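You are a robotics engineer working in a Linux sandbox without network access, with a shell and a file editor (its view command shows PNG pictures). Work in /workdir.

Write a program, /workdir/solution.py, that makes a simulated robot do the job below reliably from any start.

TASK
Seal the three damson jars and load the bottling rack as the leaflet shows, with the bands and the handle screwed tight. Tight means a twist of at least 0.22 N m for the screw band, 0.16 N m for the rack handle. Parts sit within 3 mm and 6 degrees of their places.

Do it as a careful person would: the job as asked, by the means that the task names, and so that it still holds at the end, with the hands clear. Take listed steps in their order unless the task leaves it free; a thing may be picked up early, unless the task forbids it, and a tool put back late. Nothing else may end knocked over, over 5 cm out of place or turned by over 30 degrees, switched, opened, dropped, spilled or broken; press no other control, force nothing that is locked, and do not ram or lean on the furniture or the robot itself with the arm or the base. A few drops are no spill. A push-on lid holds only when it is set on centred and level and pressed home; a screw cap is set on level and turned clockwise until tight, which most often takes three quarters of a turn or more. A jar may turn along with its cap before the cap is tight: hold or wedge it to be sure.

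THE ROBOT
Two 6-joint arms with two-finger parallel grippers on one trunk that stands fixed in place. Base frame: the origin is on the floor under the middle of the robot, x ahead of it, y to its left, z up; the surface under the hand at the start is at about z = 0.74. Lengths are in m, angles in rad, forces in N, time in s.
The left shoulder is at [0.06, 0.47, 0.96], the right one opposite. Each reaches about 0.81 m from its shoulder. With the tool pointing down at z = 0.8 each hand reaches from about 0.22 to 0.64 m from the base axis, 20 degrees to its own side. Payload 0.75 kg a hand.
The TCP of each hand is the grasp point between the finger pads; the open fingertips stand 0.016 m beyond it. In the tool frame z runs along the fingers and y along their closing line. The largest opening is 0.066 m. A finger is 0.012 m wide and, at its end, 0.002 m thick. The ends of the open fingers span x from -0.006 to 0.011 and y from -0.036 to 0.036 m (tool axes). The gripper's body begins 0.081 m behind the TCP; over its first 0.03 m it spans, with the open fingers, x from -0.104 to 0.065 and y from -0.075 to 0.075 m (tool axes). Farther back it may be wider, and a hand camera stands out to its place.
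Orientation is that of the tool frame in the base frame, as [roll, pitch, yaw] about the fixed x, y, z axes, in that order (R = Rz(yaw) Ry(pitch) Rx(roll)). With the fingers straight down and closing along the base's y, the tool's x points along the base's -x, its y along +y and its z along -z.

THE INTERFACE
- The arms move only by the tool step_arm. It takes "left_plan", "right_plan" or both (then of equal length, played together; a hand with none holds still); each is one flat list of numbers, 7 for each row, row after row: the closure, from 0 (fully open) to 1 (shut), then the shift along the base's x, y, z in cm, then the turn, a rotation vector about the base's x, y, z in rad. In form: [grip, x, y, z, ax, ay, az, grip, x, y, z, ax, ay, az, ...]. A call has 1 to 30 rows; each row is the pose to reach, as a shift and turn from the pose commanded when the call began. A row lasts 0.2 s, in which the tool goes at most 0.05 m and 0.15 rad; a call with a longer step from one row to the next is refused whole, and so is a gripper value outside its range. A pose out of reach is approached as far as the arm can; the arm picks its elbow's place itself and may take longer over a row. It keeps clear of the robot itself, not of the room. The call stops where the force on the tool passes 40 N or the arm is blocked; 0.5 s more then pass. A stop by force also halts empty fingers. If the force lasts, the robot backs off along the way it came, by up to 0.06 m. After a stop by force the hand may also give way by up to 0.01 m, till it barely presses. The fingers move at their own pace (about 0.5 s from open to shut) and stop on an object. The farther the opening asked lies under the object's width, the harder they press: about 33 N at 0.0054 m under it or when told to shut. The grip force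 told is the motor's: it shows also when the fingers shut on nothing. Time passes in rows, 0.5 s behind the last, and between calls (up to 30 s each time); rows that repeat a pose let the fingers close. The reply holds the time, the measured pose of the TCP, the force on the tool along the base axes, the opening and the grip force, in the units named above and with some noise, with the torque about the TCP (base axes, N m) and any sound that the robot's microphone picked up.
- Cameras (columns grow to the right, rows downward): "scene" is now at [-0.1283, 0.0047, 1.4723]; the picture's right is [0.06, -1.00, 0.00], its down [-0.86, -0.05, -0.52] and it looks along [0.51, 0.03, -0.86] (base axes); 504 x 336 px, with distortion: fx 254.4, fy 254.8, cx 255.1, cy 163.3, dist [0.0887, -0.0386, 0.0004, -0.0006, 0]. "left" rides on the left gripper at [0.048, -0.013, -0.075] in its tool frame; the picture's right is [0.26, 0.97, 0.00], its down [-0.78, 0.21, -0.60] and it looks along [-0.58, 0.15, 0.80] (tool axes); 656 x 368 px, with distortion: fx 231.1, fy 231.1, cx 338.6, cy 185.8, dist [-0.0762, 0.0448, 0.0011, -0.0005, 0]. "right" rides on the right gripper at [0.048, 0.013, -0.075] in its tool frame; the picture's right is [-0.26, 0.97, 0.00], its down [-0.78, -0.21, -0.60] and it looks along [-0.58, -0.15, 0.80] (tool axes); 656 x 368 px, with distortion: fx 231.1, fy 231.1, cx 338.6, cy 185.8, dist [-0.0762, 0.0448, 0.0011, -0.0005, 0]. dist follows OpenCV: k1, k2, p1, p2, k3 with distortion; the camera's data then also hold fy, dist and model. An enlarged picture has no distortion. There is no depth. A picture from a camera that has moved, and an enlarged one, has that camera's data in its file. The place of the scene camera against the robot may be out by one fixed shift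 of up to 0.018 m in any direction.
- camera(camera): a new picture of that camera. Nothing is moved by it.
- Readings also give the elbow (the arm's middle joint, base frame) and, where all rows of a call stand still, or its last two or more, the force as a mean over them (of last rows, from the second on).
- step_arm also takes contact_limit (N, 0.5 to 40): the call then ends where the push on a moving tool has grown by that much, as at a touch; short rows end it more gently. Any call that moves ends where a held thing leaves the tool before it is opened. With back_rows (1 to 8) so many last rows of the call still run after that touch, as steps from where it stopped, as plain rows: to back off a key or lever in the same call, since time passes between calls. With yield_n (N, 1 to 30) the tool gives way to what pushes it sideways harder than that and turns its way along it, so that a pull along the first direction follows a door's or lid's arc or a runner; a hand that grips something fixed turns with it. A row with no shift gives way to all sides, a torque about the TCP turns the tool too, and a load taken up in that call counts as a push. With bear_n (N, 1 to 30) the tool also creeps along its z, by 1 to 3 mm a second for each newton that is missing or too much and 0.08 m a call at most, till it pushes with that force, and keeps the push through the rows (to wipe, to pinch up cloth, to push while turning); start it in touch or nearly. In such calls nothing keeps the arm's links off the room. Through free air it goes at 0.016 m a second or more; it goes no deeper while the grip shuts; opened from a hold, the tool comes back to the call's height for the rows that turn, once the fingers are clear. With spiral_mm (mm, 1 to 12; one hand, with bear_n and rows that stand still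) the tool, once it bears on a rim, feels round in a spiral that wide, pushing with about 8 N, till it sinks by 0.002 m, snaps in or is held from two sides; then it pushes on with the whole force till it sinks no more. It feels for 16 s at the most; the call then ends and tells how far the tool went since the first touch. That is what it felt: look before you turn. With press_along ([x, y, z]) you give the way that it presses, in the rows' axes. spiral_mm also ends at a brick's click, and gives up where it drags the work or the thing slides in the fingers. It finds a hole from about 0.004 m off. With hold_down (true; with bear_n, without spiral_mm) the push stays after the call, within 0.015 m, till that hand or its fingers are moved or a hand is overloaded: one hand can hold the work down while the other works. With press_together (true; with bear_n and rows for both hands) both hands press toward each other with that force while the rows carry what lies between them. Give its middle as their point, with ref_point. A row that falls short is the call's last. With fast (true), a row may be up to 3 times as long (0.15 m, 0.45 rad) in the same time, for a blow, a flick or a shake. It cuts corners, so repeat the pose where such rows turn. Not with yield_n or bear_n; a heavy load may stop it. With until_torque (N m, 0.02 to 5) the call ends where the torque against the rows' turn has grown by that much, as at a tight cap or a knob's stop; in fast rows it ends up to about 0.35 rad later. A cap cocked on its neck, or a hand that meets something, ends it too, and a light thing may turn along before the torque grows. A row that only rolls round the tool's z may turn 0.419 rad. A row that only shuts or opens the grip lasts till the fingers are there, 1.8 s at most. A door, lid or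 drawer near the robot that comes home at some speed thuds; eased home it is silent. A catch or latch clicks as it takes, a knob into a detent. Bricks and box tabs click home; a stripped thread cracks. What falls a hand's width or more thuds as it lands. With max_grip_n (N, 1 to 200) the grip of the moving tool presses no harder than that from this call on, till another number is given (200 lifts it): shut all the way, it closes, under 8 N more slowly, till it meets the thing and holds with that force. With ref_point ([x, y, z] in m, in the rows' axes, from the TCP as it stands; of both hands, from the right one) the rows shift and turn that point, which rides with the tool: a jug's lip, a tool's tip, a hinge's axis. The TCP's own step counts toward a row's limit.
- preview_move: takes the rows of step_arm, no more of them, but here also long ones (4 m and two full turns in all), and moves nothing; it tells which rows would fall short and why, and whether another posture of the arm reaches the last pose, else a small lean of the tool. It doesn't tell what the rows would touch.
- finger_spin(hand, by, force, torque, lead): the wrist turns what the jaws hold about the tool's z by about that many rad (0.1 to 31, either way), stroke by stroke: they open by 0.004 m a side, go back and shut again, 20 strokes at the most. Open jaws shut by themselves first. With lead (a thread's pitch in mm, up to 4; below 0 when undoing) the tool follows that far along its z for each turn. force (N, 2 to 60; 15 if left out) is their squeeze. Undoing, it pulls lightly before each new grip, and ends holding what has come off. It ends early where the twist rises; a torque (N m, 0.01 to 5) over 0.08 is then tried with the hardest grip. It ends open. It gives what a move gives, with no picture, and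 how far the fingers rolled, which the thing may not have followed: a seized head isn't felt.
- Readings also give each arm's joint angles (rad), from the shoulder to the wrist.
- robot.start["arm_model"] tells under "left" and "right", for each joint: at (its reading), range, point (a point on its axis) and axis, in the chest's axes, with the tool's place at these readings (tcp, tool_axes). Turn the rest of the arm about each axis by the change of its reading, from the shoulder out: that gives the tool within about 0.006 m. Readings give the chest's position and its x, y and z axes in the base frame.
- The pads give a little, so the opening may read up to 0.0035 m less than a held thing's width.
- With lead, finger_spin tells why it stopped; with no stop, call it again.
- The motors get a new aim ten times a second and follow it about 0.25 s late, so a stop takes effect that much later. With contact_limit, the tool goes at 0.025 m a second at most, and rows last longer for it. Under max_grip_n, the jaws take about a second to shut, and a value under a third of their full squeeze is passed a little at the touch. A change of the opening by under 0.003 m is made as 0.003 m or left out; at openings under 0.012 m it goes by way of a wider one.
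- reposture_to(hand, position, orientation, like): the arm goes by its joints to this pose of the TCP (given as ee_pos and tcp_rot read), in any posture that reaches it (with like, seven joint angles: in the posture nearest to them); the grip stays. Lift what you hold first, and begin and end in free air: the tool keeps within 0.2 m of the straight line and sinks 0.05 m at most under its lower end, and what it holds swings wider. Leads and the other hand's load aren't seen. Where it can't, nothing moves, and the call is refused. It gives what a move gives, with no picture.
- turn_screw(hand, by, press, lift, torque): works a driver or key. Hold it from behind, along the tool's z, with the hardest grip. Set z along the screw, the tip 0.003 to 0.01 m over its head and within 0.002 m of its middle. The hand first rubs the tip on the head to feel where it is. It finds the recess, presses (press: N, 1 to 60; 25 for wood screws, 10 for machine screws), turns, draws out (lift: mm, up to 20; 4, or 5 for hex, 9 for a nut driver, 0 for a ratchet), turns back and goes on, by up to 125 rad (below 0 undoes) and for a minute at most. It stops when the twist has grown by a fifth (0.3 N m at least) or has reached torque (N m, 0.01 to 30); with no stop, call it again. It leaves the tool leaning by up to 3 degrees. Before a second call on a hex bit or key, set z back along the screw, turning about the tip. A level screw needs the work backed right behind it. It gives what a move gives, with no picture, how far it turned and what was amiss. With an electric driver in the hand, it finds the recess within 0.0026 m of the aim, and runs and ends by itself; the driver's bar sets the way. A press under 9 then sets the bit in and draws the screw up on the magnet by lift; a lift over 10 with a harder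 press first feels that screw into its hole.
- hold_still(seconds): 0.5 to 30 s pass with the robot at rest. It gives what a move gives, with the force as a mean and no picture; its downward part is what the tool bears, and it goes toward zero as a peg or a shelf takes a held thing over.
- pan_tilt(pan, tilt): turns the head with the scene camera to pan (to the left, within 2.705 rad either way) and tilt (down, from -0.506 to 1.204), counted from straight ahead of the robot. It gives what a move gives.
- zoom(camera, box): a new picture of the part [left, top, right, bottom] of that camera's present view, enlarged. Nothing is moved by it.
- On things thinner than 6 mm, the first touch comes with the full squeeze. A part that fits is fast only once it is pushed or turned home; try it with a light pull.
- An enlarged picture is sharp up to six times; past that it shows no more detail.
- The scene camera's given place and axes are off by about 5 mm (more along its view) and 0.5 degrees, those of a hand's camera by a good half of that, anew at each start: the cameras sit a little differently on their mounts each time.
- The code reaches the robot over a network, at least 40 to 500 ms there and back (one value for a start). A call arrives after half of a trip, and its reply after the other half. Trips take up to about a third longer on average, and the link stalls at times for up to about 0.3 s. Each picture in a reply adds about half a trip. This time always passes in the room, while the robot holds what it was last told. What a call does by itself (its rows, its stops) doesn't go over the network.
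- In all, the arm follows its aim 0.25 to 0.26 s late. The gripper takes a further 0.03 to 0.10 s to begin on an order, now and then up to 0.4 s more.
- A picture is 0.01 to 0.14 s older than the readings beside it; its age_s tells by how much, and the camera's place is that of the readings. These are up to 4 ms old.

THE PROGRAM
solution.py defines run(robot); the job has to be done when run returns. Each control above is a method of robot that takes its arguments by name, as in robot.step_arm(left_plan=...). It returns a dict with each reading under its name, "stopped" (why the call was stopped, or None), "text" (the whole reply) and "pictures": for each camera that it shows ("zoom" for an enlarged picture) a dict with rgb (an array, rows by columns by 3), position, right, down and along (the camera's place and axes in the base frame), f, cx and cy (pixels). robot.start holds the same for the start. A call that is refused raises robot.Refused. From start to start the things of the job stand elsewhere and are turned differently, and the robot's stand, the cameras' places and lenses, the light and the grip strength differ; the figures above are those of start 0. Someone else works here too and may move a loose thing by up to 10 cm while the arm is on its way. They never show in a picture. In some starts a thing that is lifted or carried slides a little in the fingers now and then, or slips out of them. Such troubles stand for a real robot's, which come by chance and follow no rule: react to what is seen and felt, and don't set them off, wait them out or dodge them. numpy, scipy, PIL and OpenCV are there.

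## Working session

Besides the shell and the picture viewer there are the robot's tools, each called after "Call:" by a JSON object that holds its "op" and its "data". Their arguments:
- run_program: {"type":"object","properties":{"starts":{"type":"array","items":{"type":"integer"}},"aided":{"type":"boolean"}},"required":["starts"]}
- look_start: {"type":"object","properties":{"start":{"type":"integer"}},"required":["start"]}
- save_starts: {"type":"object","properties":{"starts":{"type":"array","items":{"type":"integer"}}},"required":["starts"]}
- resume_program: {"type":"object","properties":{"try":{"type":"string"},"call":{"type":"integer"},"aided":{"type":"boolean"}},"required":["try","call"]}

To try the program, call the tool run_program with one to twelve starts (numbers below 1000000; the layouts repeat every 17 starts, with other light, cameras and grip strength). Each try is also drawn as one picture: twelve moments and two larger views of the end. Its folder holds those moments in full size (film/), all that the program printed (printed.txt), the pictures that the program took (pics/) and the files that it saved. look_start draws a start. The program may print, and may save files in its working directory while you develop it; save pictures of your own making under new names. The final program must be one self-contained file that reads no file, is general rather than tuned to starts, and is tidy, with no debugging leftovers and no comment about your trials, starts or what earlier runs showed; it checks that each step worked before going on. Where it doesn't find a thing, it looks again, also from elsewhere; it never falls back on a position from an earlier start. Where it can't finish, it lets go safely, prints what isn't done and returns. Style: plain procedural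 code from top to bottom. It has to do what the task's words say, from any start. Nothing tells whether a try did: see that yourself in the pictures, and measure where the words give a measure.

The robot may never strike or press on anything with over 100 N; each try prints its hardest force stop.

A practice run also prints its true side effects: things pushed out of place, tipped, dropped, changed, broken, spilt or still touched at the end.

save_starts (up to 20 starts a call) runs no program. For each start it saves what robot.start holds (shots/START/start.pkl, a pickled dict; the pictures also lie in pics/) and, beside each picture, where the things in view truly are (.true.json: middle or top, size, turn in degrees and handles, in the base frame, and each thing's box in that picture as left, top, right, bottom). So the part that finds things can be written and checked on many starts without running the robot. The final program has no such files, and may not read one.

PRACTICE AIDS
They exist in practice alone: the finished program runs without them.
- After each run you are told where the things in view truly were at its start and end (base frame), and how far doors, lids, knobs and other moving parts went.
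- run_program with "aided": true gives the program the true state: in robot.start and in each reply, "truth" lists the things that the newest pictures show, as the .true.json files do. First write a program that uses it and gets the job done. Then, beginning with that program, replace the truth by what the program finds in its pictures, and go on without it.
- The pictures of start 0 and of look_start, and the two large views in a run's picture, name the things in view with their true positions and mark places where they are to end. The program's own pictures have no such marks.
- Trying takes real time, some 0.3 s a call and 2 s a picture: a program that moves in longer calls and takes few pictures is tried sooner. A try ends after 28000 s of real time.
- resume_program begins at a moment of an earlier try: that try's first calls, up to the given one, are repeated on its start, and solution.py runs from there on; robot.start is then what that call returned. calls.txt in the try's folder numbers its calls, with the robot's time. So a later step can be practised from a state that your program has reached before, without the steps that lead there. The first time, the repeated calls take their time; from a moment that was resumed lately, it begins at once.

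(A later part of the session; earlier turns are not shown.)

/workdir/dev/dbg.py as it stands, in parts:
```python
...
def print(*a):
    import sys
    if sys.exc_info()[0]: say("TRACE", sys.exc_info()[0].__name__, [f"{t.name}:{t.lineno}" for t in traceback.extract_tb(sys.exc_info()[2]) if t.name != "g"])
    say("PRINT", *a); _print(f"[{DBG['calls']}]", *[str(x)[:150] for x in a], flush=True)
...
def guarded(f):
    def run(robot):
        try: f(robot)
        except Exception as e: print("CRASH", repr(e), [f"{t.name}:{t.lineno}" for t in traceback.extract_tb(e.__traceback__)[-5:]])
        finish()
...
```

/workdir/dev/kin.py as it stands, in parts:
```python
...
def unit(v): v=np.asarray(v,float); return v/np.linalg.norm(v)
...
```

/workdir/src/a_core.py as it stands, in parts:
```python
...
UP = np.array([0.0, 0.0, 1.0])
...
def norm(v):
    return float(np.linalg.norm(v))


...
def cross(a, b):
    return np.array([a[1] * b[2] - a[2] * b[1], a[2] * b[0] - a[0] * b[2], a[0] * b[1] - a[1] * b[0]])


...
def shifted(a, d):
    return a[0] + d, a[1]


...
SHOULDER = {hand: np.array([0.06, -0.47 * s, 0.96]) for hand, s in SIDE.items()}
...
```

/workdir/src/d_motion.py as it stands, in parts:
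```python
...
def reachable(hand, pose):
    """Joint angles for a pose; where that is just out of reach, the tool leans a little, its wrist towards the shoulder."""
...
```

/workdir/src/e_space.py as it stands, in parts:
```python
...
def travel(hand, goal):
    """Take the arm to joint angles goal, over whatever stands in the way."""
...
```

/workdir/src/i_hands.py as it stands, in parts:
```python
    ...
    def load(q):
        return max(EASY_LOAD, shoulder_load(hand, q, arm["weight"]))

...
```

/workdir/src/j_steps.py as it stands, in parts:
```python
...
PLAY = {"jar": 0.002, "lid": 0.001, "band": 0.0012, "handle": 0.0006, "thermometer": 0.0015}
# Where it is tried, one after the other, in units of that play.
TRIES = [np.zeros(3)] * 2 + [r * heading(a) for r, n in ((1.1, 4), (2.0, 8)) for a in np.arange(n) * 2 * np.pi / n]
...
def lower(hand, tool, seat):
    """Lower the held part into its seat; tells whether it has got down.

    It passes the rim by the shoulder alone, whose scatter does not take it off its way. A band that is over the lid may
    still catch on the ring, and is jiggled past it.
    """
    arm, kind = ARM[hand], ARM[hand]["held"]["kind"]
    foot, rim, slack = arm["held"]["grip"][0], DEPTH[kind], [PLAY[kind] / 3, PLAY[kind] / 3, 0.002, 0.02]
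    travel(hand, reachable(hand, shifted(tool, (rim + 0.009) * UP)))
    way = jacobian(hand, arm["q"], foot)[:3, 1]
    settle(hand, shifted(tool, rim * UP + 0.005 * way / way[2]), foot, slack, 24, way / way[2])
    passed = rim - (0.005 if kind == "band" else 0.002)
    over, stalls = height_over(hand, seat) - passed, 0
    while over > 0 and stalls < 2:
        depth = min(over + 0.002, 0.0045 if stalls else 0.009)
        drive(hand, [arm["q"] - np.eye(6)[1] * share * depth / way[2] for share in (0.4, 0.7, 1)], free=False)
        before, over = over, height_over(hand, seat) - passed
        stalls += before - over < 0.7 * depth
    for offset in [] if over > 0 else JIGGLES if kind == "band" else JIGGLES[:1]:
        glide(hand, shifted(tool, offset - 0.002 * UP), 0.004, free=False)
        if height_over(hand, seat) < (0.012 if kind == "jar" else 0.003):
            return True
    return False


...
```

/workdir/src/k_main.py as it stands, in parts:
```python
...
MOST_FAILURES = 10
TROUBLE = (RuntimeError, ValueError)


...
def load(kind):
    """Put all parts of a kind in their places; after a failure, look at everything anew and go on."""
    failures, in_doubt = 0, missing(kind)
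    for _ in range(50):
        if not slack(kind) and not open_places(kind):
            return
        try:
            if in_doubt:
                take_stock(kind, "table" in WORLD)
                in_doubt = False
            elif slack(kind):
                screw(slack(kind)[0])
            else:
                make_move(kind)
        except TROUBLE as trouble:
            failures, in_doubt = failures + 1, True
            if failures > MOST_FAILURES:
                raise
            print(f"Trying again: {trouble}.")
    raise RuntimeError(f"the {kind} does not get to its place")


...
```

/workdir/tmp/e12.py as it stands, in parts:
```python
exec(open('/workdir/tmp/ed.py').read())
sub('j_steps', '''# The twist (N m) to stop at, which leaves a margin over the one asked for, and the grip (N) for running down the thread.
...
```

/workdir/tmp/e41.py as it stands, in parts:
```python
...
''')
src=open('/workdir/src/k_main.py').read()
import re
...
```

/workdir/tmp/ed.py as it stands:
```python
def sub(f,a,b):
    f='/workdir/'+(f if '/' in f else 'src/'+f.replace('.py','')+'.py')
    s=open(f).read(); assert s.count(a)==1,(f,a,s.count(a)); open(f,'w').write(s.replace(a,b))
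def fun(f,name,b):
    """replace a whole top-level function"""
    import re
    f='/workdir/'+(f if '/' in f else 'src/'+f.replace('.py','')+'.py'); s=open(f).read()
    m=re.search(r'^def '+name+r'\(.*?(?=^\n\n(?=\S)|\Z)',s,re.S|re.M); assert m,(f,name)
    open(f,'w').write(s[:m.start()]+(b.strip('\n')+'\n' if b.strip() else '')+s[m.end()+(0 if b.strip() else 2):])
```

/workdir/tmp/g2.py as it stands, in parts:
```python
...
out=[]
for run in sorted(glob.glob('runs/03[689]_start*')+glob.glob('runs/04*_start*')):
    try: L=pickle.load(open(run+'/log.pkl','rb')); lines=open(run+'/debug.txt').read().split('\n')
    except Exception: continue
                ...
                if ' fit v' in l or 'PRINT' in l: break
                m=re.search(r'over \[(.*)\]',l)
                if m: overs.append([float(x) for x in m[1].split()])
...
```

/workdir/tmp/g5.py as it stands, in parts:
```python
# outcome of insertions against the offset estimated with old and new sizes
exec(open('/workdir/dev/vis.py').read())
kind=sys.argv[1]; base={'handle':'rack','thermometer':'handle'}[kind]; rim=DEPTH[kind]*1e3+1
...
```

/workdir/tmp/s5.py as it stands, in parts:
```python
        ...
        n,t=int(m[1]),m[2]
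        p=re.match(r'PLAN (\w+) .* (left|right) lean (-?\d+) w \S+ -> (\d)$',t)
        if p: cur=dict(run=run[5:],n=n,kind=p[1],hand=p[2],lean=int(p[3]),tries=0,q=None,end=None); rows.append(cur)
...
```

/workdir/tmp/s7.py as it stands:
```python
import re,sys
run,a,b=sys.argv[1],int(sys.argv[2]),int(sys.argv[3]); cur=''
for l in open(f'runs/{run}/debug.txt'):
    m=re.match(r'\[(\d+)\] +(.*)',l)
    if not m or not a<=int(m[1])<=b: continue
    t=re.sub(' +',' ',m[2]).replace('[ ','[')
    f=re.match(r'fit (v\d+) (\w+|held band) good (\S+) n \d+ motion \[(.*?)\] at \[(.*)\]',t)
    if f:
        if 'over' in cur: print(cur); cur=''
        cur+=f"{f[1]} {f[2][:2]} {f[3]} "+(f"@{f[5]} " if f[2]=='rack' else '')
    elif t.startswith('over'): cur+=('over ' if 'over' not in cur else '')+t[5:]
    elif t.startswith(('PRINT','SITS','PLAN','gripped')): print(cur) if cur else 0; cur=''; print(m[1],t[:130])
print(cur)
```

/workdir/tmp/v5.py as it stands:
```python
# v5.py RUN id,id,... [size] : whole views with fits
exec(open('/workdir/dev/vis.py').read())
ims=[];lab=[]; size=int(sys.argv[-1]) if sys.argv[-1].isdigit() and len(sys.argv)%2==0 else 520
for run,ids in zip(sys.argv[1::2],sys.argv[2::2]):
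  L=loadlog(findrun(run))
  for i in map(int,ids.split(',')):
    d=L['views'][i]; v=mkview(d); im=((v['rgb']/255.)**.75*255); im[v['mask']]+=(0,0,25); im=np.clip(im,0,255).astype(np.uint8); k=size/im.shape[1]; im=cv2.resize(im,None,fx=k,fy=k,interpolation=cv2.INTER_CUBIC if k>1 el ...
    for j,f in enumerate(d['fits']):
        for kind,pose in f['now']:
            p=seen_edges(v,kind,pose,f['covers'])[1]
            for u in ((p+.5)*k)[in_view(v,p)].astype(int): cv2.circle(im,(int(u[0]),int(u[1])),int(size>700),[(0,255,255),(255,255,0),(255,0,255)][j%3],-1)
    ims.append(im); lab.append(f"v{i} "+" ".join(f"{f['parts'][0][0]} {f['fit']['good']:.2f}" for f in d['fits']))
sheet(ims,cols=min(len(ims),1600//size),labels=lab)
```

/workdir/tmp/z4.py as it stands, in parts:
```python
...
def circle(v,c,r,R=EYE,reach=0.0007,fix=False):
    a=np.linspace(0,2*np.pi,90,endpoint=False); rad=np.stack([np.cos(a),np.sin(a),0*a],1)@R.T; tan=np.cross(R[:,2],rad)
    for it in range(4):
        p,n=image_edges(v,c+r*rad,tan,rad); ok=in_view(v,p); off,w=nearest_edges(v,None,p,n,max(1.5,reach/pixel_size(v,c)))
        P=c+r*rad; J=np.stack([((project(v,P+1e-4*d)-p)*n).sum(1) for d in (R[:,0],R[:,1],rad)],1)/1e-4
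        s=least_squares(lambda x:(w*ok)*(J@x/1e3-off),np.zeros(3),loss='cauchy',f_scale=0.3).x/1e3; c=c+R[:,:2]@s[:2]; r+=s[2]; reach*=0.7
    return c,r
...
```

```bash
cd /workdir && python3 tmp/s7.py 041_start203 485 720 | cut -c1-250; echo; python3 tmp/s7.py 041_start197 99 290 | cut -c1-250
```

```text
v76 ra 0.82 @351.9 88.7 758.  v76 ba 0.80 
489 SITS True band [-1.1 1. -5.3] tilt 1.0 band:[415, 91, 831] y43 t0 jar:[415, 91, 790] y175 t0
489 PLAN band [554, 396, 752] tilt 0 err [0.2, 1.0, 0.6] t0 left lean 12 w 0.06 -> 1
v77 ba 0.64 v78 ba 0.69 
500 gripped band [552, 397, 752] tilt 1 err [-1.9, 1.4, 0.5] t0 width 0.058 force 33.1 off [0.5 0. -0. ] moved [-0.1 -0.4 -0. ]
v79 he 0.78 v79 ra 0.82 @352.9 88.1 757.9 v79 li 0.84 over [0.6 -0.9 22.2][0.3 -0.4 15.9][1.1 -1.7 16. ][1.1 -1.9 16. ]
v80 he 0.79 v80 ra 0.75 @352.3 88.5 757.8 v80 li 0.82 over [0.4 -1.1 21.9][-0.3 0.1 17.1][0.1 -0.3 17.9]
v81 he 0.79 v81 ra 0.76 @352.3 89.3 756.6 v81 li 0.81 over [1.6 -0.8 22.2][1.1 0.9 15.9][1.2 0.7 15.8][1.6 -0. 15.7]
v82 he 0.80 v82 ra 0.80 @352.1 89.2 756.5 v82 li 0.80 over [0.8 0.3 22.5][0.4 1. 16. ][0.3 0.5 15.5][0.1 0.1 15.6]
v83 he 0.80 v83 ra 0.76 @352.3 89.1 756.7 v83 li 0.77 over [-0.7 -1.1 21.9][-1.5 -0.9 15.6][-1.1 -1.3 15.5][-0.8 -1.5 15.7]
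v84 he 0.79 v84 ra 0.79 @353.1 87.6 756.4 v84 li 0.89 over [0.6 -2.6 22. ][-0.3 -1.4 16.3][-0.1 -1.9 15.9]
v85 he 0.79 v85 ra 0.81 @352.3 89.3 756.4 v85 li 0.77 over [2.7 -1.1 22.1][2.6 0.2 15.8][2.8 -0.1 15.7][3. -0.4 15.7]
v86 he 0.79 v86 ra 0.78 @351.6 89.3 757.9 v86 li 0.81 over [2.1 0.9 23. ][1.7 2. 16. ][2.1 1.6 16. ][2.4 1.2 16.1]
v87 he 0.79 v87 ra 0.80 @352.7 89.5 756.7 v87 li 0.90 over [0.3 1.3 21.8][-0.4 3.1 16.1][-0.4 2.9 16. ]
v88 he 0.79 v88 ra 0.78 @352.6 88.7 756.9 v88 li 0.87 over [-1.3 1.1 21.7][-1.8 2. 16.2][-1.3 1.5 16.2]
v89 he 0.78 v89 ra 0.77 @352.2 89.6 756.9 v89 li 0.87 over [-1.8 -1.3 22.4][-2.3 -0.1 16.2][-2.2 -0.3 16.1]
v90 he 0.81 v90 ra 0.75 @352.2 89.2 757.2 v90 li 0.84 over [-1.1 -2.7 21.5][-1.6 -1.8 15.7][-0.8 -2.4 15.8]
v91 he 0.79 v91 ra 0.81 @352.2 89. 758.5 v91 li 0.85 over [0.3 -2.9 20.3][-0. -2.2 15.2][-0.2 -2.2 15. ]
v92 he 0.78 v92 ra 0.81 @351.8 89.2 757.8 v92 li 0.83 over [2.5 -2.9 22.9][1.5 -1. 16.5][1.2 -1.2 16.1][1.2 -1.1 15.9]
646 PRINT Trying again: the band does not go into its place.
v93 he 0.78 v94 ba 0.69 v95 ra 0.83 @351.2 89.1 758.  v95 ha 0.95 v95 ba 0.82 v95 ba 0.81 v95 th 0.83 
673 PLAN band [491, 462, 753] tilt 1 err [-1.4, 0.5, 1.8] t0 left lean 0 w 0.06 -> 1
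v96 ba 0.77 v97 ba 0.70 
683 gripped band [490, 462, 753] tilt 1 err [-1.5, 0.5, 1.2] t0 width 0.0576 force 32.9 off [0.5 -0.5 -0.6] moved [-0.7 0.8 0.2]
v98 he 0.79 v98 ra 0.79 @352. 89.1 757.  v98 li 0.89 over [0.6 -0.7 22.1][-1.1 2.5 9.6][0.2 -2.9 5.2][0.7 -2. 4.5][0.1 0.8 4.3][0.4 -0.5 -0.7]
v99 he 0.88 v100 ra 0.84 @352.3 89.3 756.8 v100 ba 0.82 
698 SITS True band [1.5 -1.1 0.7] tilt 0.5 band:[318, 31, 836] y-73 t0 jar:[318, 32, 790] y-1 t0
v101 ba 0.86 v102 ba 0.79 
709 gripped band [321, 31, 837] tilt 0 err [0.7, 0.6, 0.5] t0 width 0.0576 force 32.6 off [0.3 0.3 -0.9] moved [-1.2 -0.7 0.3]


99 PLAN jar [539, 171, 786] tilt 0 err [7.9, 1.7, 0.0] t0 left lean 12 w 0.053 -> 2
v21 ja 0.50 v21 ja 0.50 v21 ja 0.51 v21 ja 0.51 v21 ja 0.18 v21 ja 0.22 v21 ja 0.20 v21 ja 0.24 v21 ja 0.23 v21 ja 0.25 v21 ja 0.30 v21 ja 0.26 v21 ja 0.26 v21 ja 0.23 v21 ja 0.26 v21 ja 0.23 v21 ja 0.50 v21 ja 0.50 v21 ja 0.51 v21 ja 0.32 v21 ja 0.2
107 gripped jar [531, 170, 787] tilt 0 err [0.5, -0.3, 0.9] t0 width 0.0512 force 31.9 off [0. 0.7 0.3] moved [-0.1 -0.2 0.3]
108 PRINT Trying again: the left arm was stopped: stopped in row 6 (left hand): the held thing left the tool; the commanded pose is no
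v23 ra 0.91 @343.8 138.8 757.1 v23 ja 0.69 v23 ja 0.68 v23 ha 0.85 v23 ba 0.77 v23 ba 0.67 v23 ba 0.68 v23 li 0.92 v23 li 0.88 v23 li 0.80 v23 ri 1.00 v23 ri 0.96 v23 ri 0.92 v23 th 0.67 
132 PLAN jar [534, 167, 789] tilt 0 err [0.6, 0.7, 3.0] t0 left lean 24 w 0.053 -> 2
v26 ja 0.53 v27 ja 0.43 v27 ja 0.43 v27 ja 0.43 v27 ja 0.43 v27 ja 0.24 v27 ja 0.26 v27 ja 0.18 v27 ja 0.24 v27 ja 0.21 v27 ja 0.25 v27 ja 0.30 v27 ja 0.30 v27 ja 0.21 v27 ja 0.26 v27 ja 0.33 v27 ja 0.44 v27 ja 0.33 v27 ja 0.43 v27 ja 0.28 v27 ja 0.4
140 gripped jar [535, 167, 788] tilt 0 err [-0.1, -0.4, 1.5] t0 width 0.0523 force 31.2 off [-0.5 0.6 -0.8] moved [0.4 0. 0.5]
v28 ja 0.50 v28 ra 0.84 @344.2 139.7 758.  v29 ja 0.52 v29 ra 0.90 @344. 140.2 757.8 over [1.4 -1.4 27. ][0.1 1.9 18.4][1.4 0.7 -0.5]
v30 ra 0.85 @343.7 139.8 757.9 v30 ja 0.42 
156 SITS True jar [1.4 -0. 0.2] tilt 0.0 jar:[419, 140, 790] y56 t0 
156 PLAN jar [263, 303, 786] tilt 0 err [0.1, 0.6, -0.1] t0 left lean 0 w 0.053 -> 1
v31 ja 0.03 v31 ja 0.03 v31 ja 0.03 v31 ja 0.02 v31 ja 0.02 v31 ja 0.03 v31 ja 0.02 v31 ja 0.03 v31 ja 0.02 v31 ja 0.03 v31 ja 0.02 v31 ja 0.02 v31 ja 0.03 v31 ja 0.01 v31 ja 0.02 v31 ja 0.02 v31 ja 0.02 v31 ja 0.03 v31 ja 0.02 v31 ja 0.03 v31 ja 0.0
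159 PRINT Trying again: the jar is not where it was.
v32 ra 0.90 @343.8 138.8 757.1 v32 ja 0.65 v32 ha 0.84 v32 ba 0.79 v32 ba 0.66 v32 ba 0.70 v32 li 0.92 v32 li 0.88 v32 li 0.82 v32 ri 1.00 v32 ri 0.97 v32 ri 0.89 v32 th 0.84 
183 PLAN jar [247, 393, 787] tilt 0 err [1.8, -1.3, 0.6] t0 left lean -12 w 0.053 -> 1
v36 ja 0.42 v36 ja 0.44 v36 ja 0.42 v36 ja 0.41 v36 ja 0.24 v36 ja 0.27 v36 ja 0.24 v36 ja 0.32 v36 ja 0.23 v36 ja 0.26 v36 ja 0.29 v36 ja 0.22 v36 ja 0.23 v36 ja 0.31 v36 ja 0.27 v36 ja 0.27 v36 ja 0.41 v36 ja 0.41 v36 ja 0.43 v36 ja 0.26 v36 ja 0.2
192 gripped jar [242, 395, 787] tilt 0 err [-1.7, 2.7, 0.5] t0 width 0.0512 force 32.0 off [-0.9 0.2 -0.6] moved [0.4 -0.6 0.3]
v38 ja 0.38 v38 ra 0.81 @343.4 139. 757.7 v39 ja 0.45 v39 ra 0.83 @343.3 139. 757.4 over [2.1 -2.4 29.1][1.7 -2.6 28.8][1.4 -2.2 28.9]
v40 ja 0.47 v40 ra 0.83 @343.5 139.1 757.5 over [1.2 -1.8 28. ][-0.9 0.8 19.9][1.7 -1.9 6.1]
v41 ra 0.76 @343.7 139.4 757.2 v41 ja 0.48 
232 SITS True jar [1.4 -0.5 0.3] tilt 0.0 jar:[319, 84, 790] y-41 t0 
232 PLAN jar [278, 455, 786] tilt 0 err [0.5, 0.7, -0.1] t0 left lean -12 w 0.053 -> 0
v42 ja 0.44 v42 ja 0.47 v42 ja 0.43 v42 ja 0.40 v42 ja 0.35 v42 ja 0.35 v42 ja 0.42 v42 ja 0.28 v42 ja 0.27 v42 ja 0.31 v42 ja 0.27 v42 ja 0.28 v42 ja 0.27 v42 ja 0.33 v42 ja 0.34 v42 ja 0.38 v42 ja 0.47 v42 ja 0.47 v42 ja 0.45 v42 ja 0.33 v42 ja 0.2
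241 gripped jar [275, 455, 786] tilt 0 err [-2.6, 0.4, 0.1] t0 width 0.0515 force 32.2 off [0.3 0.9 -0.4] moved [-0.1 0.2 0.1]
v44 ja 0.51 v44 ra 0.84 @343.8 139.9 757.2 v45 ja 0.52 v45 ra 0.82 @343.1 139.8 757.  over [1.8 -1.5 27.1][-0.8 2.1 19.1][0.1 0.4 0.8]
v46 ra 0.75 @343. 139.8 757.4 v46 ja 0.41 
254 SITS False jar [-1.2 0.2 4.4] tilt 0.0 jar:[320, 198, 790] y-134 t0 
254 PRINT Trying again: the jar does not sit right.
v47 ra 0.83 @343.5 138.6 758.1 v47 ha 0.85 v47 ba 0.78 v47 ba 0.70 v47 ba 0.68 v47 li 0.94 v47 li 0.88 v47 li 0.83 v47 ri 1.00 v47 ri 0.97 v47 ri 0.91 v47 th 0.67 v48 ra 0.84 @344.2 139.2 757.8 v48 ja 0.50 
274 SITS True jar [1.3 -1.1 -0.7] tilt 0.0 jar:[320, 198, 790] y-134 t0 
274 PLAN ring [347, -54, 759] tilt 0 err [-0.6, -1.0, 0.2] t0 left lean 12 w 0.005 -> 2
v49 ri 0.86 v50 ri 0.91 
282 gripped ring [346, -53, 761] tilt 1 err [-1.9, 1.8, 0.8] t0 width 0.0047 force 13.4 off [1. 0.1 0.8] moved [0.2 -0.2 0.1]
v51 ri 0.62 v51 ri 0.65 v51 ri 0.62 v51 ri 0.56 v51 ri 0.62 v51 ri 0.57 v51 ri 0.52 v51 ra 0.81 @344.2 138.9 758.2 v51 ja 0.48 
```

```bash
cd /workdir && python3 tmp/v5.py 041_start203 80,87,98,100 780; python3 - <<'E'
import pickle,numpy as np
V=pickle.load(open('/workdir/runs/041_start203/log.pkl','rb'))['views']
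for i in (79,80,83,87,90,92,98):
    v=V[i]; f={f['parts'][0][0]:f['fit']['centre']*1e3 for f in v['fits']}
    T=[t for t in v['truth'] if t['name'] in('screw band','glass lid','bottling rack')]
    g=lambda n,c:min((t for t in T if t['name']==n),key=lambda t:np.linalg.norm(np.array(t['centre'])*1e3-c))
    b,l,r=g('screw band',f['held band']),g('glass lid',f['lid']),g('bottling rack',f['rack'])
    print(i,'band',(f['held band']-np.array(b['centre'])*1e3).round(1),b['tilt'],'lid',(f['lid']-np.array(l['centre'])*1e3).round(1),l['tilt'],'rack',(f['rack']-np.array(r['centre'])*1e3).round(1))
E
```

```text
79 band [ 3.2 -0.6  0.5] 5 lid [ 3.8 -2.1 -0.3] 0 rack [ 2.9 -1.9  0.9]
80 band [ 2.8 -1.1  0.7] 0 lid [ 3.1 -1.  -0. ] 0 rack [ 2.3 -1.5  0.8]
83 band [ 2.6 -0.8  0.7] 0 lid [ 2.8 -1.2 -0.1] 0 rack [ 2.3 -0.9 -0.3]
87 band [ 2.9 -0.8  0.3] 0 lid [ 2.7 -0.9 -0.1] 0 rack [ 2.7 -0.5 -0.3]
90 band [ 3.  -0.7  0.8] 0 lid [ 2.6 -1.1 -0.1] 0 rack [ 2.2 -0.8  0.2]
92 band [ 3.  -0.7  0.1] 0 lid [ 2.6 -0.9 -0.2] 0 rack [ 1.8 -0.8  0.8]
98 band [ 2.5 -0.8  0.2] 1 lid [ 2.5 -1.4 -0.2] 0 rack [ 2.  -0.9 -0. ]
```

View /workdir/tmp/a.png

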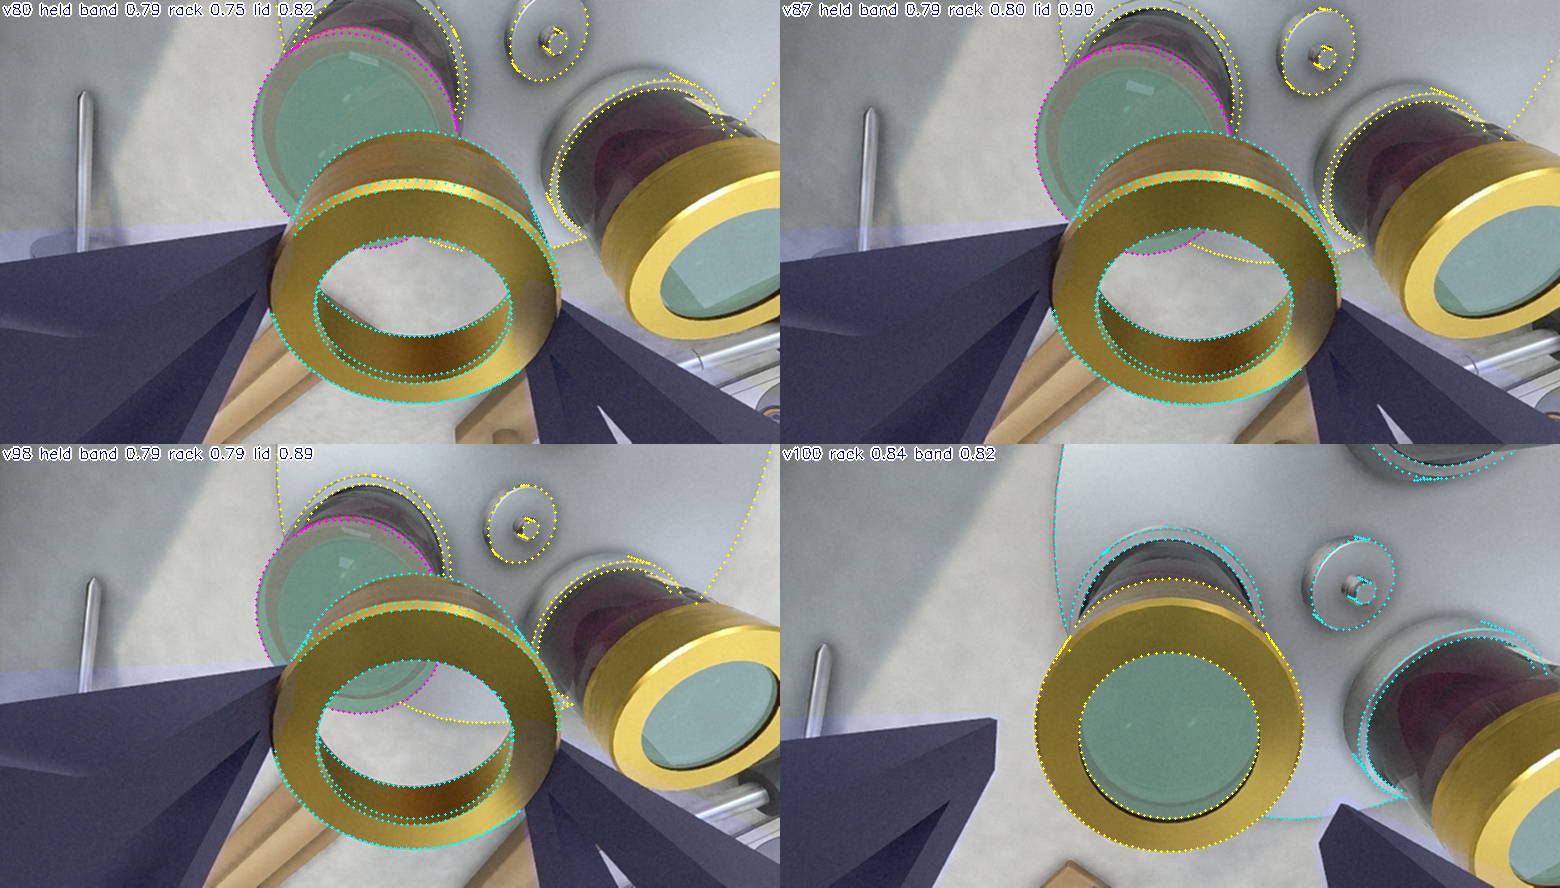

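```bash
cd /workdir && cat > tmp/g8.py <<'E'
import glob,re,pickle,sys,numpy as np,cv2
exec(open('/workdir/dev/vis.py').read())
rows=[]
for run in sorted(glob.glob('runs/039_start*')+glob.glob('runs/04*_start*')):
    try: L=pickle.load(open(run+'/log.pkl','rb'))
    except Exception: continue
    V=L['views']; cur=None; t=None
    for line in open(run+'/debug.txt'):
        m=re.match(r'\[(\d+)\] +(.*)',line)
        if not m: continue
        n,s=int(m[1]),m[2]
        p=re.match(r'PLAN (\w+) .* (left|right) lean (-?\d+) w \S+ -> (\d)$',s)
        if s.startswith('PLAN'): cur=dict(kind=p[1],hand=p[2],lean=int(p[3]),n=n) if p else None
        if not cur or cur['kind']!=sys.argv[1]: continue
        f=re.match(r'fit v(\d+) (held band|lid)',s)
        if f and (f[2]=='held band' or cur['kind']=='lid'): vid=int(f[1])
        if s.startswith('settled'): t=dict(cur,run=run[-3:],v=vid,tool=V[vid]['tool'],overs=[],call=n); rows.append(t)
        o=re.match(r'over \[(.*)\]',s)
        if o and t: t['overs'].append([float(x) for x in o[1].split()])
rim={'band':16,'lid':5.5}[sys.argv[1]]
W=np.full((800,1600,3),255,np.uint8); leans=sorted({r['lean'] for r in rows}); s=45
for r in rows:
    ov=np.array(r['overs']); r['ok']=ov[:,2].min()<rim-3; r['home']=ov[-1,2]<3; j=max(1,np.argmax(ov[:,2]<rim+0.7)) if (ov[:,2]<rim+0.7).any() else len(ov)-1
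    a=np.clip((ov[j-1,2]-rim)/(ov[j-1,2]-ov[j,2]+1e-9),0,1); at=ov[j-1]+a*(ov[j]-ov[j-1])
    y=unit(r['tool'][1][:,1]*[1,1,0]); x=cross(y,-UP); r['at']=np.array([at@x,at@y])
for i,lean in enumerate(leans):
    c=np.array([200+400*(i%4),200+400*(i//4)]); S=[r for r in rows if r['lean']==lean]
    for k in (1,2,3,4): cv2.circle(W,tuple(c.tolist()),k*s,(200,200,200),1)
    cv2.putText(W,f"lean {lean}: {sum(r['ok'] for r in S)}/{len(S)} home {sum(r['home'] for r in S)}",(c[0]-190,c[1]-180),0,0.5,(0,0,0),1)
    for r in S:
        p=(c+r['at']*[s,-s]).astype(int); cv2.circle(W,tuple(p.tolist()),4,(0,160,0) if r['home'] else (255,120,0) if r['ok'] else (0,0,255),-1); cv2.putText(W,r['run'],(p[0]+4,p[1]),0,0.28,(90,90,90),1)
cv2.imwrite('tmp/a.png',W); pickle.dump(rows,open('tmp/band.pkl','wb'))
E
python3 tmp/g8.py band
```

```text
(no output)
```

View /workdir/tmp/a.png

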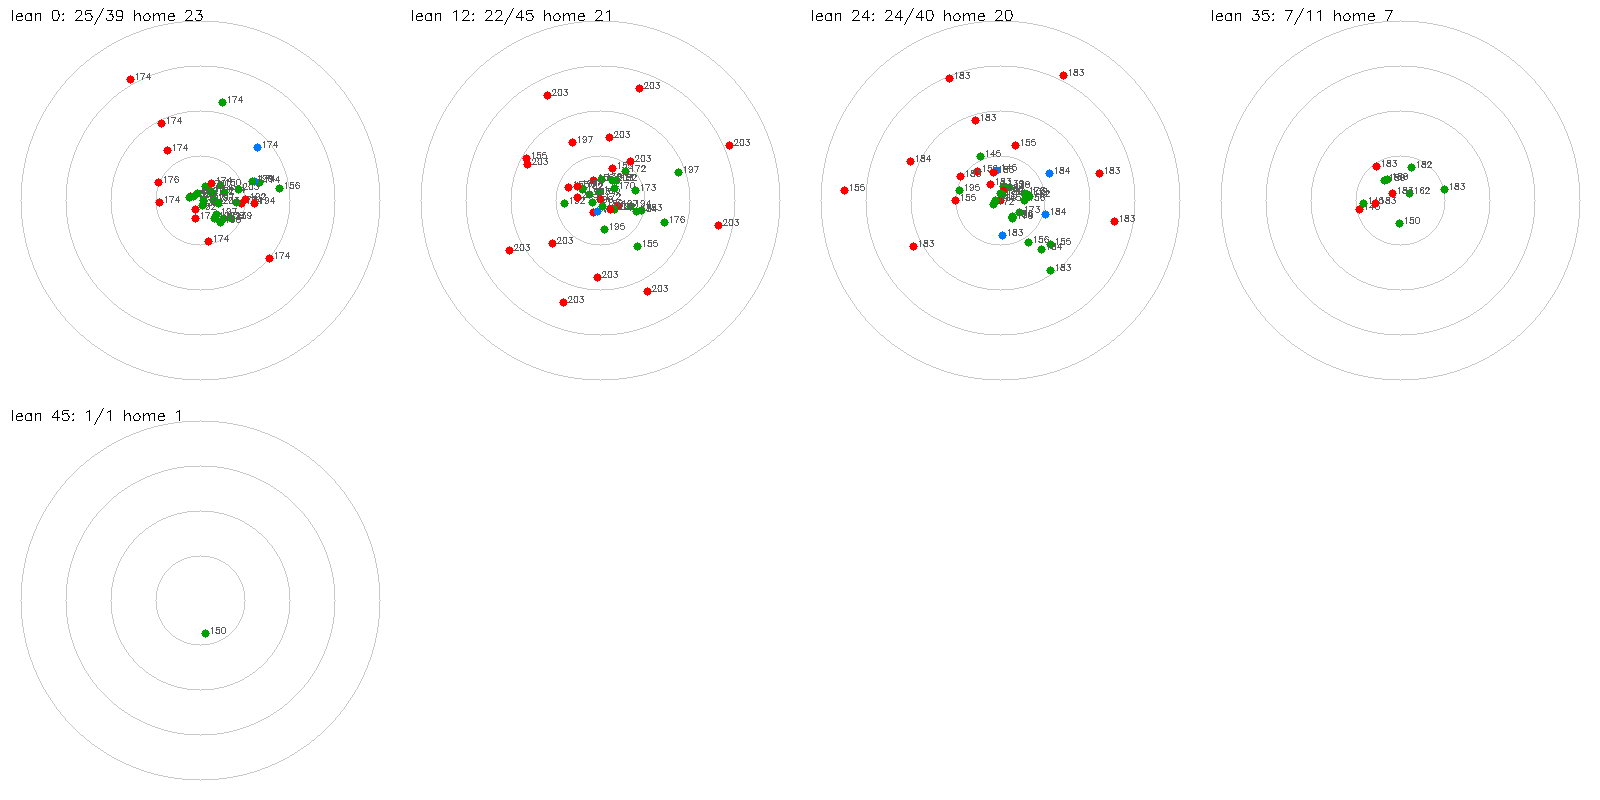

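```bash
cd /workdir && python3 - <<'E'
import json,glob
seen={}
for f in glob.glob('shots/*/pics/*scene*.true.json')[:12]+glob.glob('shots/*/*.true.json')[:12]:
    T=json.load(open(f)); T=T if isinstance(T,list) else T.get('things',T.get('truth'))
    for t in T:
        if t.get('tilt',0)<1: seen.setdefault(t['name'],set()).add(str(t.get('size')))
for k,v in seen.items(): print(k,list(v)[:3])
E
cat > tmp/g9.py <<'E'
# fitted minus true, along the line of sight and in tool axes, relative to the rack's or lid's error in the same view
exec(open('/workdir/dev/vis.py').read())
N={'held band':'screw band','band':'screw band','lid':'glass lid','rack':'bottling rack','ring':'rubber ring','handle':'rack handle','jar':'damson jar','thermometer':'bottling thermometer'}
D={}
for run in sorted(glob.glob('runs/041_start*')+glob.glob('runs/040_start*')):
    for v in pickle.load(open(run+'/log.pkl','rb'))['views']:
        if 'tool' not in v or not v['truth']: continue
        E={}
        for f in v['fits']:
            k=f['parts'][0][0]
            if f['fit']['good']<(0.4 if k=='jar' else 0.7) or 'spread' not in f: continue
            T=[t for t in v['truth'] if t['name']==N[k]]
            if not T: continue
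            e=min((f['fit']['centre']-t['centre'] for t in T),key=norm)
            if norm(e)<0.02: E[k+('*' if abs(f['spread'][3]-0.06)<1e-9 and k!='held band' else '')]=e*1e3
        y=unit(v['tool'][1][:,1]*[1,1,0]); x=cross(y,-UP); A=np.array([x,y,UP])
        for k in E:
            for b in ('rack','lid','ring'):
                if b in E and b!=k: D.setdefault((k,b),[]).append(A@(E[k]-E[b]))
for k,d in sorted(D.items()):
    if len(d)>8: print(k,len(d),np.mean(d,0),np.std(d,0))
E
python3 tmp/g9.py
```

```text
bottling rack ['[0.21, 0.21, 0.034]']
damson jar ['[0.06, 0.06, 0.092]']
rubber ring ['[0.052, 0.052, 0.003]']
glass lid ['[0.052, 0.052, 0.01]']
screw band ['[0.06, 0.06, 0.023]']
ring rest ['[0.25, 0.06, 0.018]']
('band', 'rack') 90 [ 0.15 -0.02  0.54] [0.64 0.54 0.47]
('handle', 'rack') 46 [ 0.36 -0.3  -0.26] [0.99 0.7  0.65]
('handle*', 'rack') 45 [-0.03 -0.32  0.3 ] [0.61 0.53 0.57]
('held band', 'lid') 101 [0.02 0.04 0.56] [0.61 0.45 0.45]
('held band', 'rack') 99 [-0.15  0.2   0.12] [0.77 0.59 0.64]
('jar', 'rack') 182 [-0.4  -0.05  0.39] [0.79 0.58 1.18]
('lid', 'rack') 148 [ 0.01  0.04 -0.69] [0.68 0.59 1.88]
('lid*', 'rack') 48 [ 0.51 -0.37  0.18] [0.97 0.93 1.02]
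('rack', 'lid') 148 [-0.01 -0.04  0.69] [0.68 0.59 1.88]
('rack', 'ring') 47 [-0.32  0.24 -0.73] [0.91 0.67 0.6 ]
('ring', 'rack') 47 [ 0.32 -0.24  0.73] [0.91 0.67 0.6 ]
('ring*', 'rack') 26 [-0.35 -0.65 -1.03] [1.07 1.24 2.01]
('thermometer', 'rack') 15 [-0.1  -0.13 -0.51] [1.34 1.09 1.01]
('thermometer*', 'rack') 17 [ 0.44 -0.64  0.37] [1.94 1.42 0.84]
```

```bash
cd /workdir && cat > tmp/g10.py <<'E'
exec(open('/workdir/dev/vis.py').read())
from scipy.optimize import minimize
rows=pickle.load(open('tmp/band.pkl','rb'))
X=[];ok=[]
for r in rows:
    y=unit(r['tool'][1][:,1]*[1,1,0]); x=cross(y,-UP); out=unit((r['tool'][0]-SHOULDER[r['hand']])*[1,1,0]); ov=np.array(r['overs'])
    at=r['at'][0]*x+r['at'][1]*y
    # where the free path would have met the rim
    free=ov[0]+(16-ov[0,2])*(UP+out*(0.96-0.845)/norm((r['tool'][0]-SHOULDER[r['hand']])[:2])); free[2]=0
    X.append((at,free,x,y,out,cross(UP,out))); ok.append(r['ok'])
X=np.array(X); ok=np.array(ok); print('tool x . outward',np.percentile((X[:,2]*X[:,4]).sum(1),[10,50,90]))
for name,col in (('at',0),('free',1)):
  for fr,(a,b) in (('none',(None,None)),('tool',(2,3)),('radial',(4,5))):
    def nll(p):
        d=X[:,col]-(p[2]*X[:,a]+p[3]*X[:,b] if a else 0); z=(p[0]-np.linalg.norm(d,axis=1))/abs(p[1]); pr=np.clip(1/(1+np.exp(-z)),.02,.98); return -np.log(np.where(ok,pr,1-pr)).sum()
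    m=minimize(nll,[1,0.4,0,0],method='Nelder-Mead'); print(name,fr,'%.1f'%m.fun,m.x)
for lo,hi in ((7,13),(-2,3)):
    P=np.array([[o@x[2],o@x[3],o@x[4],o@x[5]] for r,x in zip(rows,X) for o in np.array(r['overs']) if lo<o[2]<hi]); print(lo,hi,len(P),P.mean(0),P.std(0))
E
python3 tmp/g10.py
```

```text
tool x . outward [-1.   -1.   -0.98]
at none 79.9 [ 1.23  0.79 -0.   -0.  ]
at tool 65.5 [ 1.28  0.43  0.78 -0.19]
at radial 66.0 [ 1.27  0.43 -0.76 -0.21]
free none 81.3 [ 1.05  0.81 -0.   -0.  ]
free tool 77.1 [ 1.16  0.53  0.8  -0.16]
free radial 77.5 [ 1.07  0.59 -0.64 -0.1 ]
7 13 100 [ 1.57  0.02 -1.56 -0.07] [1.1  0.74 1.09 0.77]
-2 3 71 [-0.82 -0.18  0.84 -0.11] [1.24 0.92 1.24 0.91]
```

```bash
cd /workdir && cp tmp/band.pkl tmp/band0.pkl && python3 tmp/g8.py lid && sed 's/(16-ov/(5.5-ov/' tmp/g10.py > tmp/g10l.py && python3 tmp/g10l.py && python3 -c "
import pickle;R=pickle.load(open('tmp/band.pkl','rb'));print(len(R),sum(r['ok'] for r in R),sum(r['home'] for r in R))" && cat > tmp/g11.py <<'E'
exec(open('/workdir/dev/vis.py').read())
from scipy.optimize import minimize
C={(o['run'],o['i']):o for o in pickle.load(open('tmp/close.pkl','rb'))}
X=[];ok=[]
for r in pickle.load(open('tmp/out_handle.pkl','rb')):
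    d=C[r[0],r[1]]['d']; inw=-unit((d['tool'][0]-SHOULDER[d['hand']])*[1,1,0]); e=r[3]+r[4]; X.append([e@inw,e@cross(UP,inw)]); ok.append(r[2])
X=np.array(X);ok=np.array(ok)
for free in (0,1):
    def nll(p):
        z=(p[0]-np.linalg.norm(X-free*p[2:],axis=1))/abs(p[1]); pr=np.clip(1/(1+np.exp(-z)),.02,.98); return -np.log(np.where(ok,pr,1-pr)).sum()
    m=minimize(nll,[1,0.4,0,0],method='Nelder-Mead'); print('handle %.1f'%m.fun,m.x)
E
python3 tmp/g11.py
```

```text
tool x . outward [-1.   -1.   -0.94]
at none 27.9 [1.04 0.25 0.   0.  ]
at tool 24.3 [ 1.39  0.24  0.55 -0.11]
at radial 24.1 [ 1.4   0.24 -0.56 -0.12]
free none 42.1 [0.91 0.38 0.   0.  ]
free tool 40.8 [0.96 0.33 0.18 0.2 ]
free radial 40.7 [ 0.95  0.33 -0.11  0.26]
7 13 116 [-1.18  0.03  1.28  0.04] [0.84 0.67 0.73 0.6 ]
-2 3 133 [-0.27  0.13  0.25  0.05] [1.12 0.63 1.17 0.55]
96 71 69
handle 34.6 [ 1.04  0.42 -0.   -0.  ]
handle 32.1 [2.63 0.42 0.96 1.65]
```

```bash
cd /workdir && python3 - <<'E'
import glob,pickle,re
for run in sorted(glob.glob('runs/03[5-9]_start*')+glob.glob('runs/04*_start*')):
    try: T=open(run+'/debug.txt').read(); L=pickle.load(open(run+'/log.pkl','rb'))['log']
    except Exception: continue
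    for m in re.finditer(r'\[(\d+)\] STOPPED \w+ .*\((\w+) hand\): the held thing left',T):
        n=int(m[1]); g=re.findall(r'\[(\d+)\] gripped (\w+)',T[:m.start()])[-1]; e=[e for e in L if e['n']==n][0]; e0=[e for e in L if e['n']==int(g[0])][0]
        nxt=re.search(r'PLAN '+g[1]+r' (\[.*?\] tilt \d+)',T[m.end():])
        print(run[5:],n,g[1],'calls since grip',n-int(g[0]),'rise %.0f'%(1e3*(e['r'][m[2]+'_ee_pos'][2]-e0['r'][m[2]+'_ee_pos'][2])),'next',nxt and nxt[1])
E
```

```text
040_start172 129 jar calls since grip 1 rise 14 next [566, 52, 786] tilt 0
041_start194 1002 thermometer calls since grip 1 rise 40 next [570, -83, 764] tilt 92
041_start197 108 jar calls since grip 1 rise 36 next [534, 167, 789] tilt 0
041_start202 331 lid calls since grip 1 rise 41 next [353, -377, 746] tilt 1
041_start202 928 thermometer calls since grip 1 rise 42 next [508, 380, 753] tilt 78
```

```bash
cd /workdir && python3 - <<'E'
exec(open('/workdir/tmp/ed.py').read())
sub('j_steps','''# Where it is tried, one after''','''# How far (m) it is aimed towards the shoulder, from where the way down is widest.
INWARD = {"lid": 0.0005, "band": 0.00075}
# Where it is tried, one after''')
sub('j_steps','''    travel(hand, reachable(hand, shifted(tool, (rim + 0.009) * UP)))
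''','''    tool = shifted(tool, INWARD.get(kind, 0.0) * unit((SHOULDER[hand] - tool[0]) * [1, 1, 0]))
    travel(hand, reachable(hand, shifted(tool, (rim + 0.009) * UP)))
''')
s=open('src/k_main.py').read().replace('TROUBLE = (RuntimeError, ValueError)\n','').replace('except TROUBLE as','except Exception as'); open('src/k_main.py','w').write(s)
E
grep -n TROUBLE src/*.py dev/dbg.py; cat src/e_space.py; cat build.sh
```

```text
# ---------------------------------------------------------------- free space

PAD = 0.0023  # the middle of the fingertips lies this far along the tool's x
TIP = 0.016
DECK = (np.array([-0.1, 0.0, 0.7]), EYE), np.array([0.272, 0.8, 0.135])
WALL = (np.array([0.4, -0.82, 1.0]), EYE), np.array([1.0, 0.2, 1.0])
PARK = np.array([0.0, -0.28, 1.85, 0.0, 1.57, 0.0])


def finger_section(back, width, side):
    """The corners of a finger's cross-section this far (mm) behind its tip, in the tool's frame."""
    return [(x / 1e3, side * (width / 2 + y / 1e3), TIP - back / 1e3)
            for x in (-2.6 - 0.385 * back, 7.1 + 0.25 * back) for y in (0.1 * back, min(1.7 + 0.5 * back, 27))]


def hand_spheres(width):
    """Spheres (x, y, z, radius in the tool's frame) that cover the gripper, its camera and the wrist."""
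    spheres = []
    for side in (-1, 1):
        for back in (0, 4, 9, 15, 22, 30, 39, 49, 60, 72):
            a, b, c, d = np.array(finger_section(back, width, side))
            spheres += [(*p, 0.0) for p in (a, b, c, d, (a + c) / 2, (b + d) / 2)]
    body = [(0, y, -85, 23) for y in (-56, -28, 0, 28, 56)] + [(52, y, -82, 17) for y in (-14, 14)]
    body += [(30, 0, -95, 22), (-50, 0, -110, 29), (-80, 0, -112, 31)] + [(0, 0, z, 38) for z in (-120, -160, -200)]
    return np.vstack([spheres, np.array(body) / 1e3])


def part_spheres(kind):
    """Points over a part's outside, as spheres of no size in its own frame."""
    rims = [r * heading(a) + z * UP for _, _, _, r, z0, z1, _ in SHAPE[kind]
            for z in np.linspace(z0, z1, int((z1 - z0) / 0.015) + 2)
            for a in np.linspace(0, 2 * np.pi, 12 if r > 0.01 else 4, endpoint=False)]
    return np.column_stack([rims, np.zeros(len(rims))])


def carried(pose, spheres):
    return np.column_stack([pose[0] + spheres[:, :3] @ pose[1].T, spheres[:, 3]])


def gap_to_part(spheres, kind, pose):
    """The least distance from the spheres to a part; below zero they are in it."""
    P = (spheres[:, :3] - pose[0]) @ pose[1]
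    x, y, r_in, r_out, z0, z1 = np.array([t[:6] for t in SHAPE[kind]]).T[:, :, None]
    r = np.hypot(P[:, 0] - x, P[:, 1] - y)
    dr, dz = np.maximum(r - r_out, np.where(r_in > 0.01, r_in - r, -1)), np.maximum(z0 - P[:, 2], P[:, 2] - z1)
    outside = np.hypot(np.maximum(dr, 0), np.maximum(dz, 0))
    return float((outside + np.minimum(np.maximum(dr, dz), 0) - spheres[:, 3]).min())


def gap_to_box(spheres, pose, half):
    d = np.abs((spheres[:, :3] - pose[0]) @ pose[1]) - half
    return float((np.linalg.norm(np.maximum(d, 0), axis=1) + np.minimum(d.max(1), 0) - spheres[:, 3]).min())


def gap_to_boxes(spheres, *names):
    return min([1.0] + [gap_to_box(spheres, *box) for name in names for box in WORLD["boxes"].get(name, ())])


def gap(spheres, skip=(), enough=0.03):
    """The least distance, up to enough, from the spheres to the things on the table and the room around it."""
    low, high = spheres[:, :3].min(0) - 0.04 - enough, spheres[:, :3].max(0) + 0.04 + enough
    gaps = [enough, gap_to_box(spheres, *DECK) - 0.01, gap_to_box(spheres, *WALL), gap_to_boxes(spheres, *WORLD["boxes"])]
    for part in WORLD["parts"]:
        p = part["pose"][0]
        if not part.get("hand") and not any(part is other for other in skip):
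            if (p > low - SIZE[part["kind"]]).all() and (p < high + SIZE[part["kind"]]).all():
                gaps.append(gap_to_part(spheres, part["kind"], part["pose"]))
    return min(gaps)


def headroom(spheres):
    return float((spheres[:, 2] - spheres[:, 3]).min()) - TABLE


def arm_spheres(hand, q, tool_spheres):
    """Spheres over the forearm and all that the tool carries, at readings q."""
    elbow, wrist = chain(hand, q)[3][2:4]
    forearm = [(*(elbow + share * (wrist - elbow)), 0.04) for share in (0.0, 0.25, 0.5, 0.75)]
    return np.vstack([carried(tool_pose(hand, q), tool_spheres), forearm])


def tool_spheres(hand):
    """The gripper as it is, with the part it holds."""
    spheres, part = hand_spheres(ARM[hand]["width"]), ARM[hand]["held"]
    return spheres if part is None else np.vstack([spheres, carried(part["grip"], part_spheres(part["kind"]))])


def raised(hand, q, height):
    """Joint angles that lift the tool straight up, or where that is out of reach, by the shoulder."""
    pose = tool_pose(hand, q)
    higher = joints_for(hand, shifted(pose, height * UP))
    if higher is not None and np.abs(higher - q).max() < 0.8:
        return higher
    return q - np.array([0, height / max(0.25, norm((pose[0] - SHOULDER[hand])[:2])), 0, 0, 0, 0])


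def upright(hand, q):
    """Joint angles like q at which a jar in the hand is upright."""
    part = ARM[hand]["held"]
    if part is None or part["kind"] != "jar":
        return q
    p, R = tool_pose(hand, q)
    level = joints_for(hand, (p, swing(R @ part["grip"][1][:, 2], UP) @ R))
    return level if level is not None and np.abs(level - q).max() < 1.0 else q


def joint_path(hand, stations):
    """Steps of a row's length from one set of joint angles to the next."""
    path = []
    for a, b in zip(stations, stations[1:]):
        n = int(max(norm(forward(hand, b)[0] - forward(hand, a)[0]) / 0.03, np.abs(b - a).max() / 0.12)) + 1
        path += [upright(hand, a + (b - a) * (i + 1) / n) for i in range(n)]
    return path


def climb(hand, q, level):
    """Joint angles from q straight up, step by step, till the tool is at this level over the table."""
    way = [q]
    while tool_pose(hand, way[-1])[0][2] < TABLE + level and len(way) < 16:
        way.append(raised(hand, way[-1], 0.025))
    return way


def travel(hand, goal):
    """Take the arm to joint angles goal, over whatever stands in the way."""
    if ARM[hand]["lost"]:
        recover_command(hand)
    start, spheres, best = ARM[hand]["q"], tool_spheres(hand), (-np.inf, None)

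    def room(q):
        around = arm_spheres(hand, q, spheres)
        return min(gap(around), headroom(around))

    ends = [(tool_pose(hand, q)[0], min(room(q), 0.02) - 0.002) for q in (start, goal)]
    for level in (0.0, 0.06, 0.1, 0.14, 0.18, 0.22, 0.26, 0.3, 0.34):
        up, down = climb(hand, start, level), climb(hand, goal, level)[::-1]
        path = joint_path(hand, up + up[1:][-1:] + down[:-1][:1] + down)
        rooms = np.array([room(q) for q in path])
        needs = [min([0.02] + [need + 0.3 * norm((tool_pose(hand, q)[0] - p)[:2]) for p, need in ends]) for q in path]
        spare = (rooms - needs).min()
        if spare > best[0] and rooms.min() > min(ends[0][1], ends[1][1], 0.006) - 0.003:
            best = spare, path
        if spare >= 0:
            break
    if best[1] is None:
        raise RuntimeError(f"no free way for the {hand} arm")
    drive(hand, best[1])


def park(hand):
    goal = upright(hand, PARK)
    if np.abs(ARM[hand]["q"] - goal).max() > 0.1:
        travel(hand, goal)
#!/bin/sh
# ./build.sh            -> final solution.py
# [SNAP=file] ./build.sh dev [files] -> with logging (and an experiment's run())
cd /workdir
if [ "$1" = dev ]; then shift; cat src/[a-z]_*.py dev/dbg.py "$@" > solution.py; echo "run = guarded(run)" >> solution.py
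  if [ -n "$SNAP" ]; then echo "SNAP = '$(base64 -w0 $SNAP)'" >> solution.py; python3 -c "import pickle,sys;print('resume at call',pickle.load(open('$SNAP','rb'))[2])"; else echo "SNAP = None" >> solution.py; fi
else cat src/[a-z]_*.py > solution.py; fi
python3 -m py_compile solution.py && wc -l solution.py
```

```bash
cd /workdir && ./build.sh dev && mkdir -p bak/11 && cp -r src dev solution.py bak/11/; python3 -c "import solution"
```

```text
2555 solution.py
```

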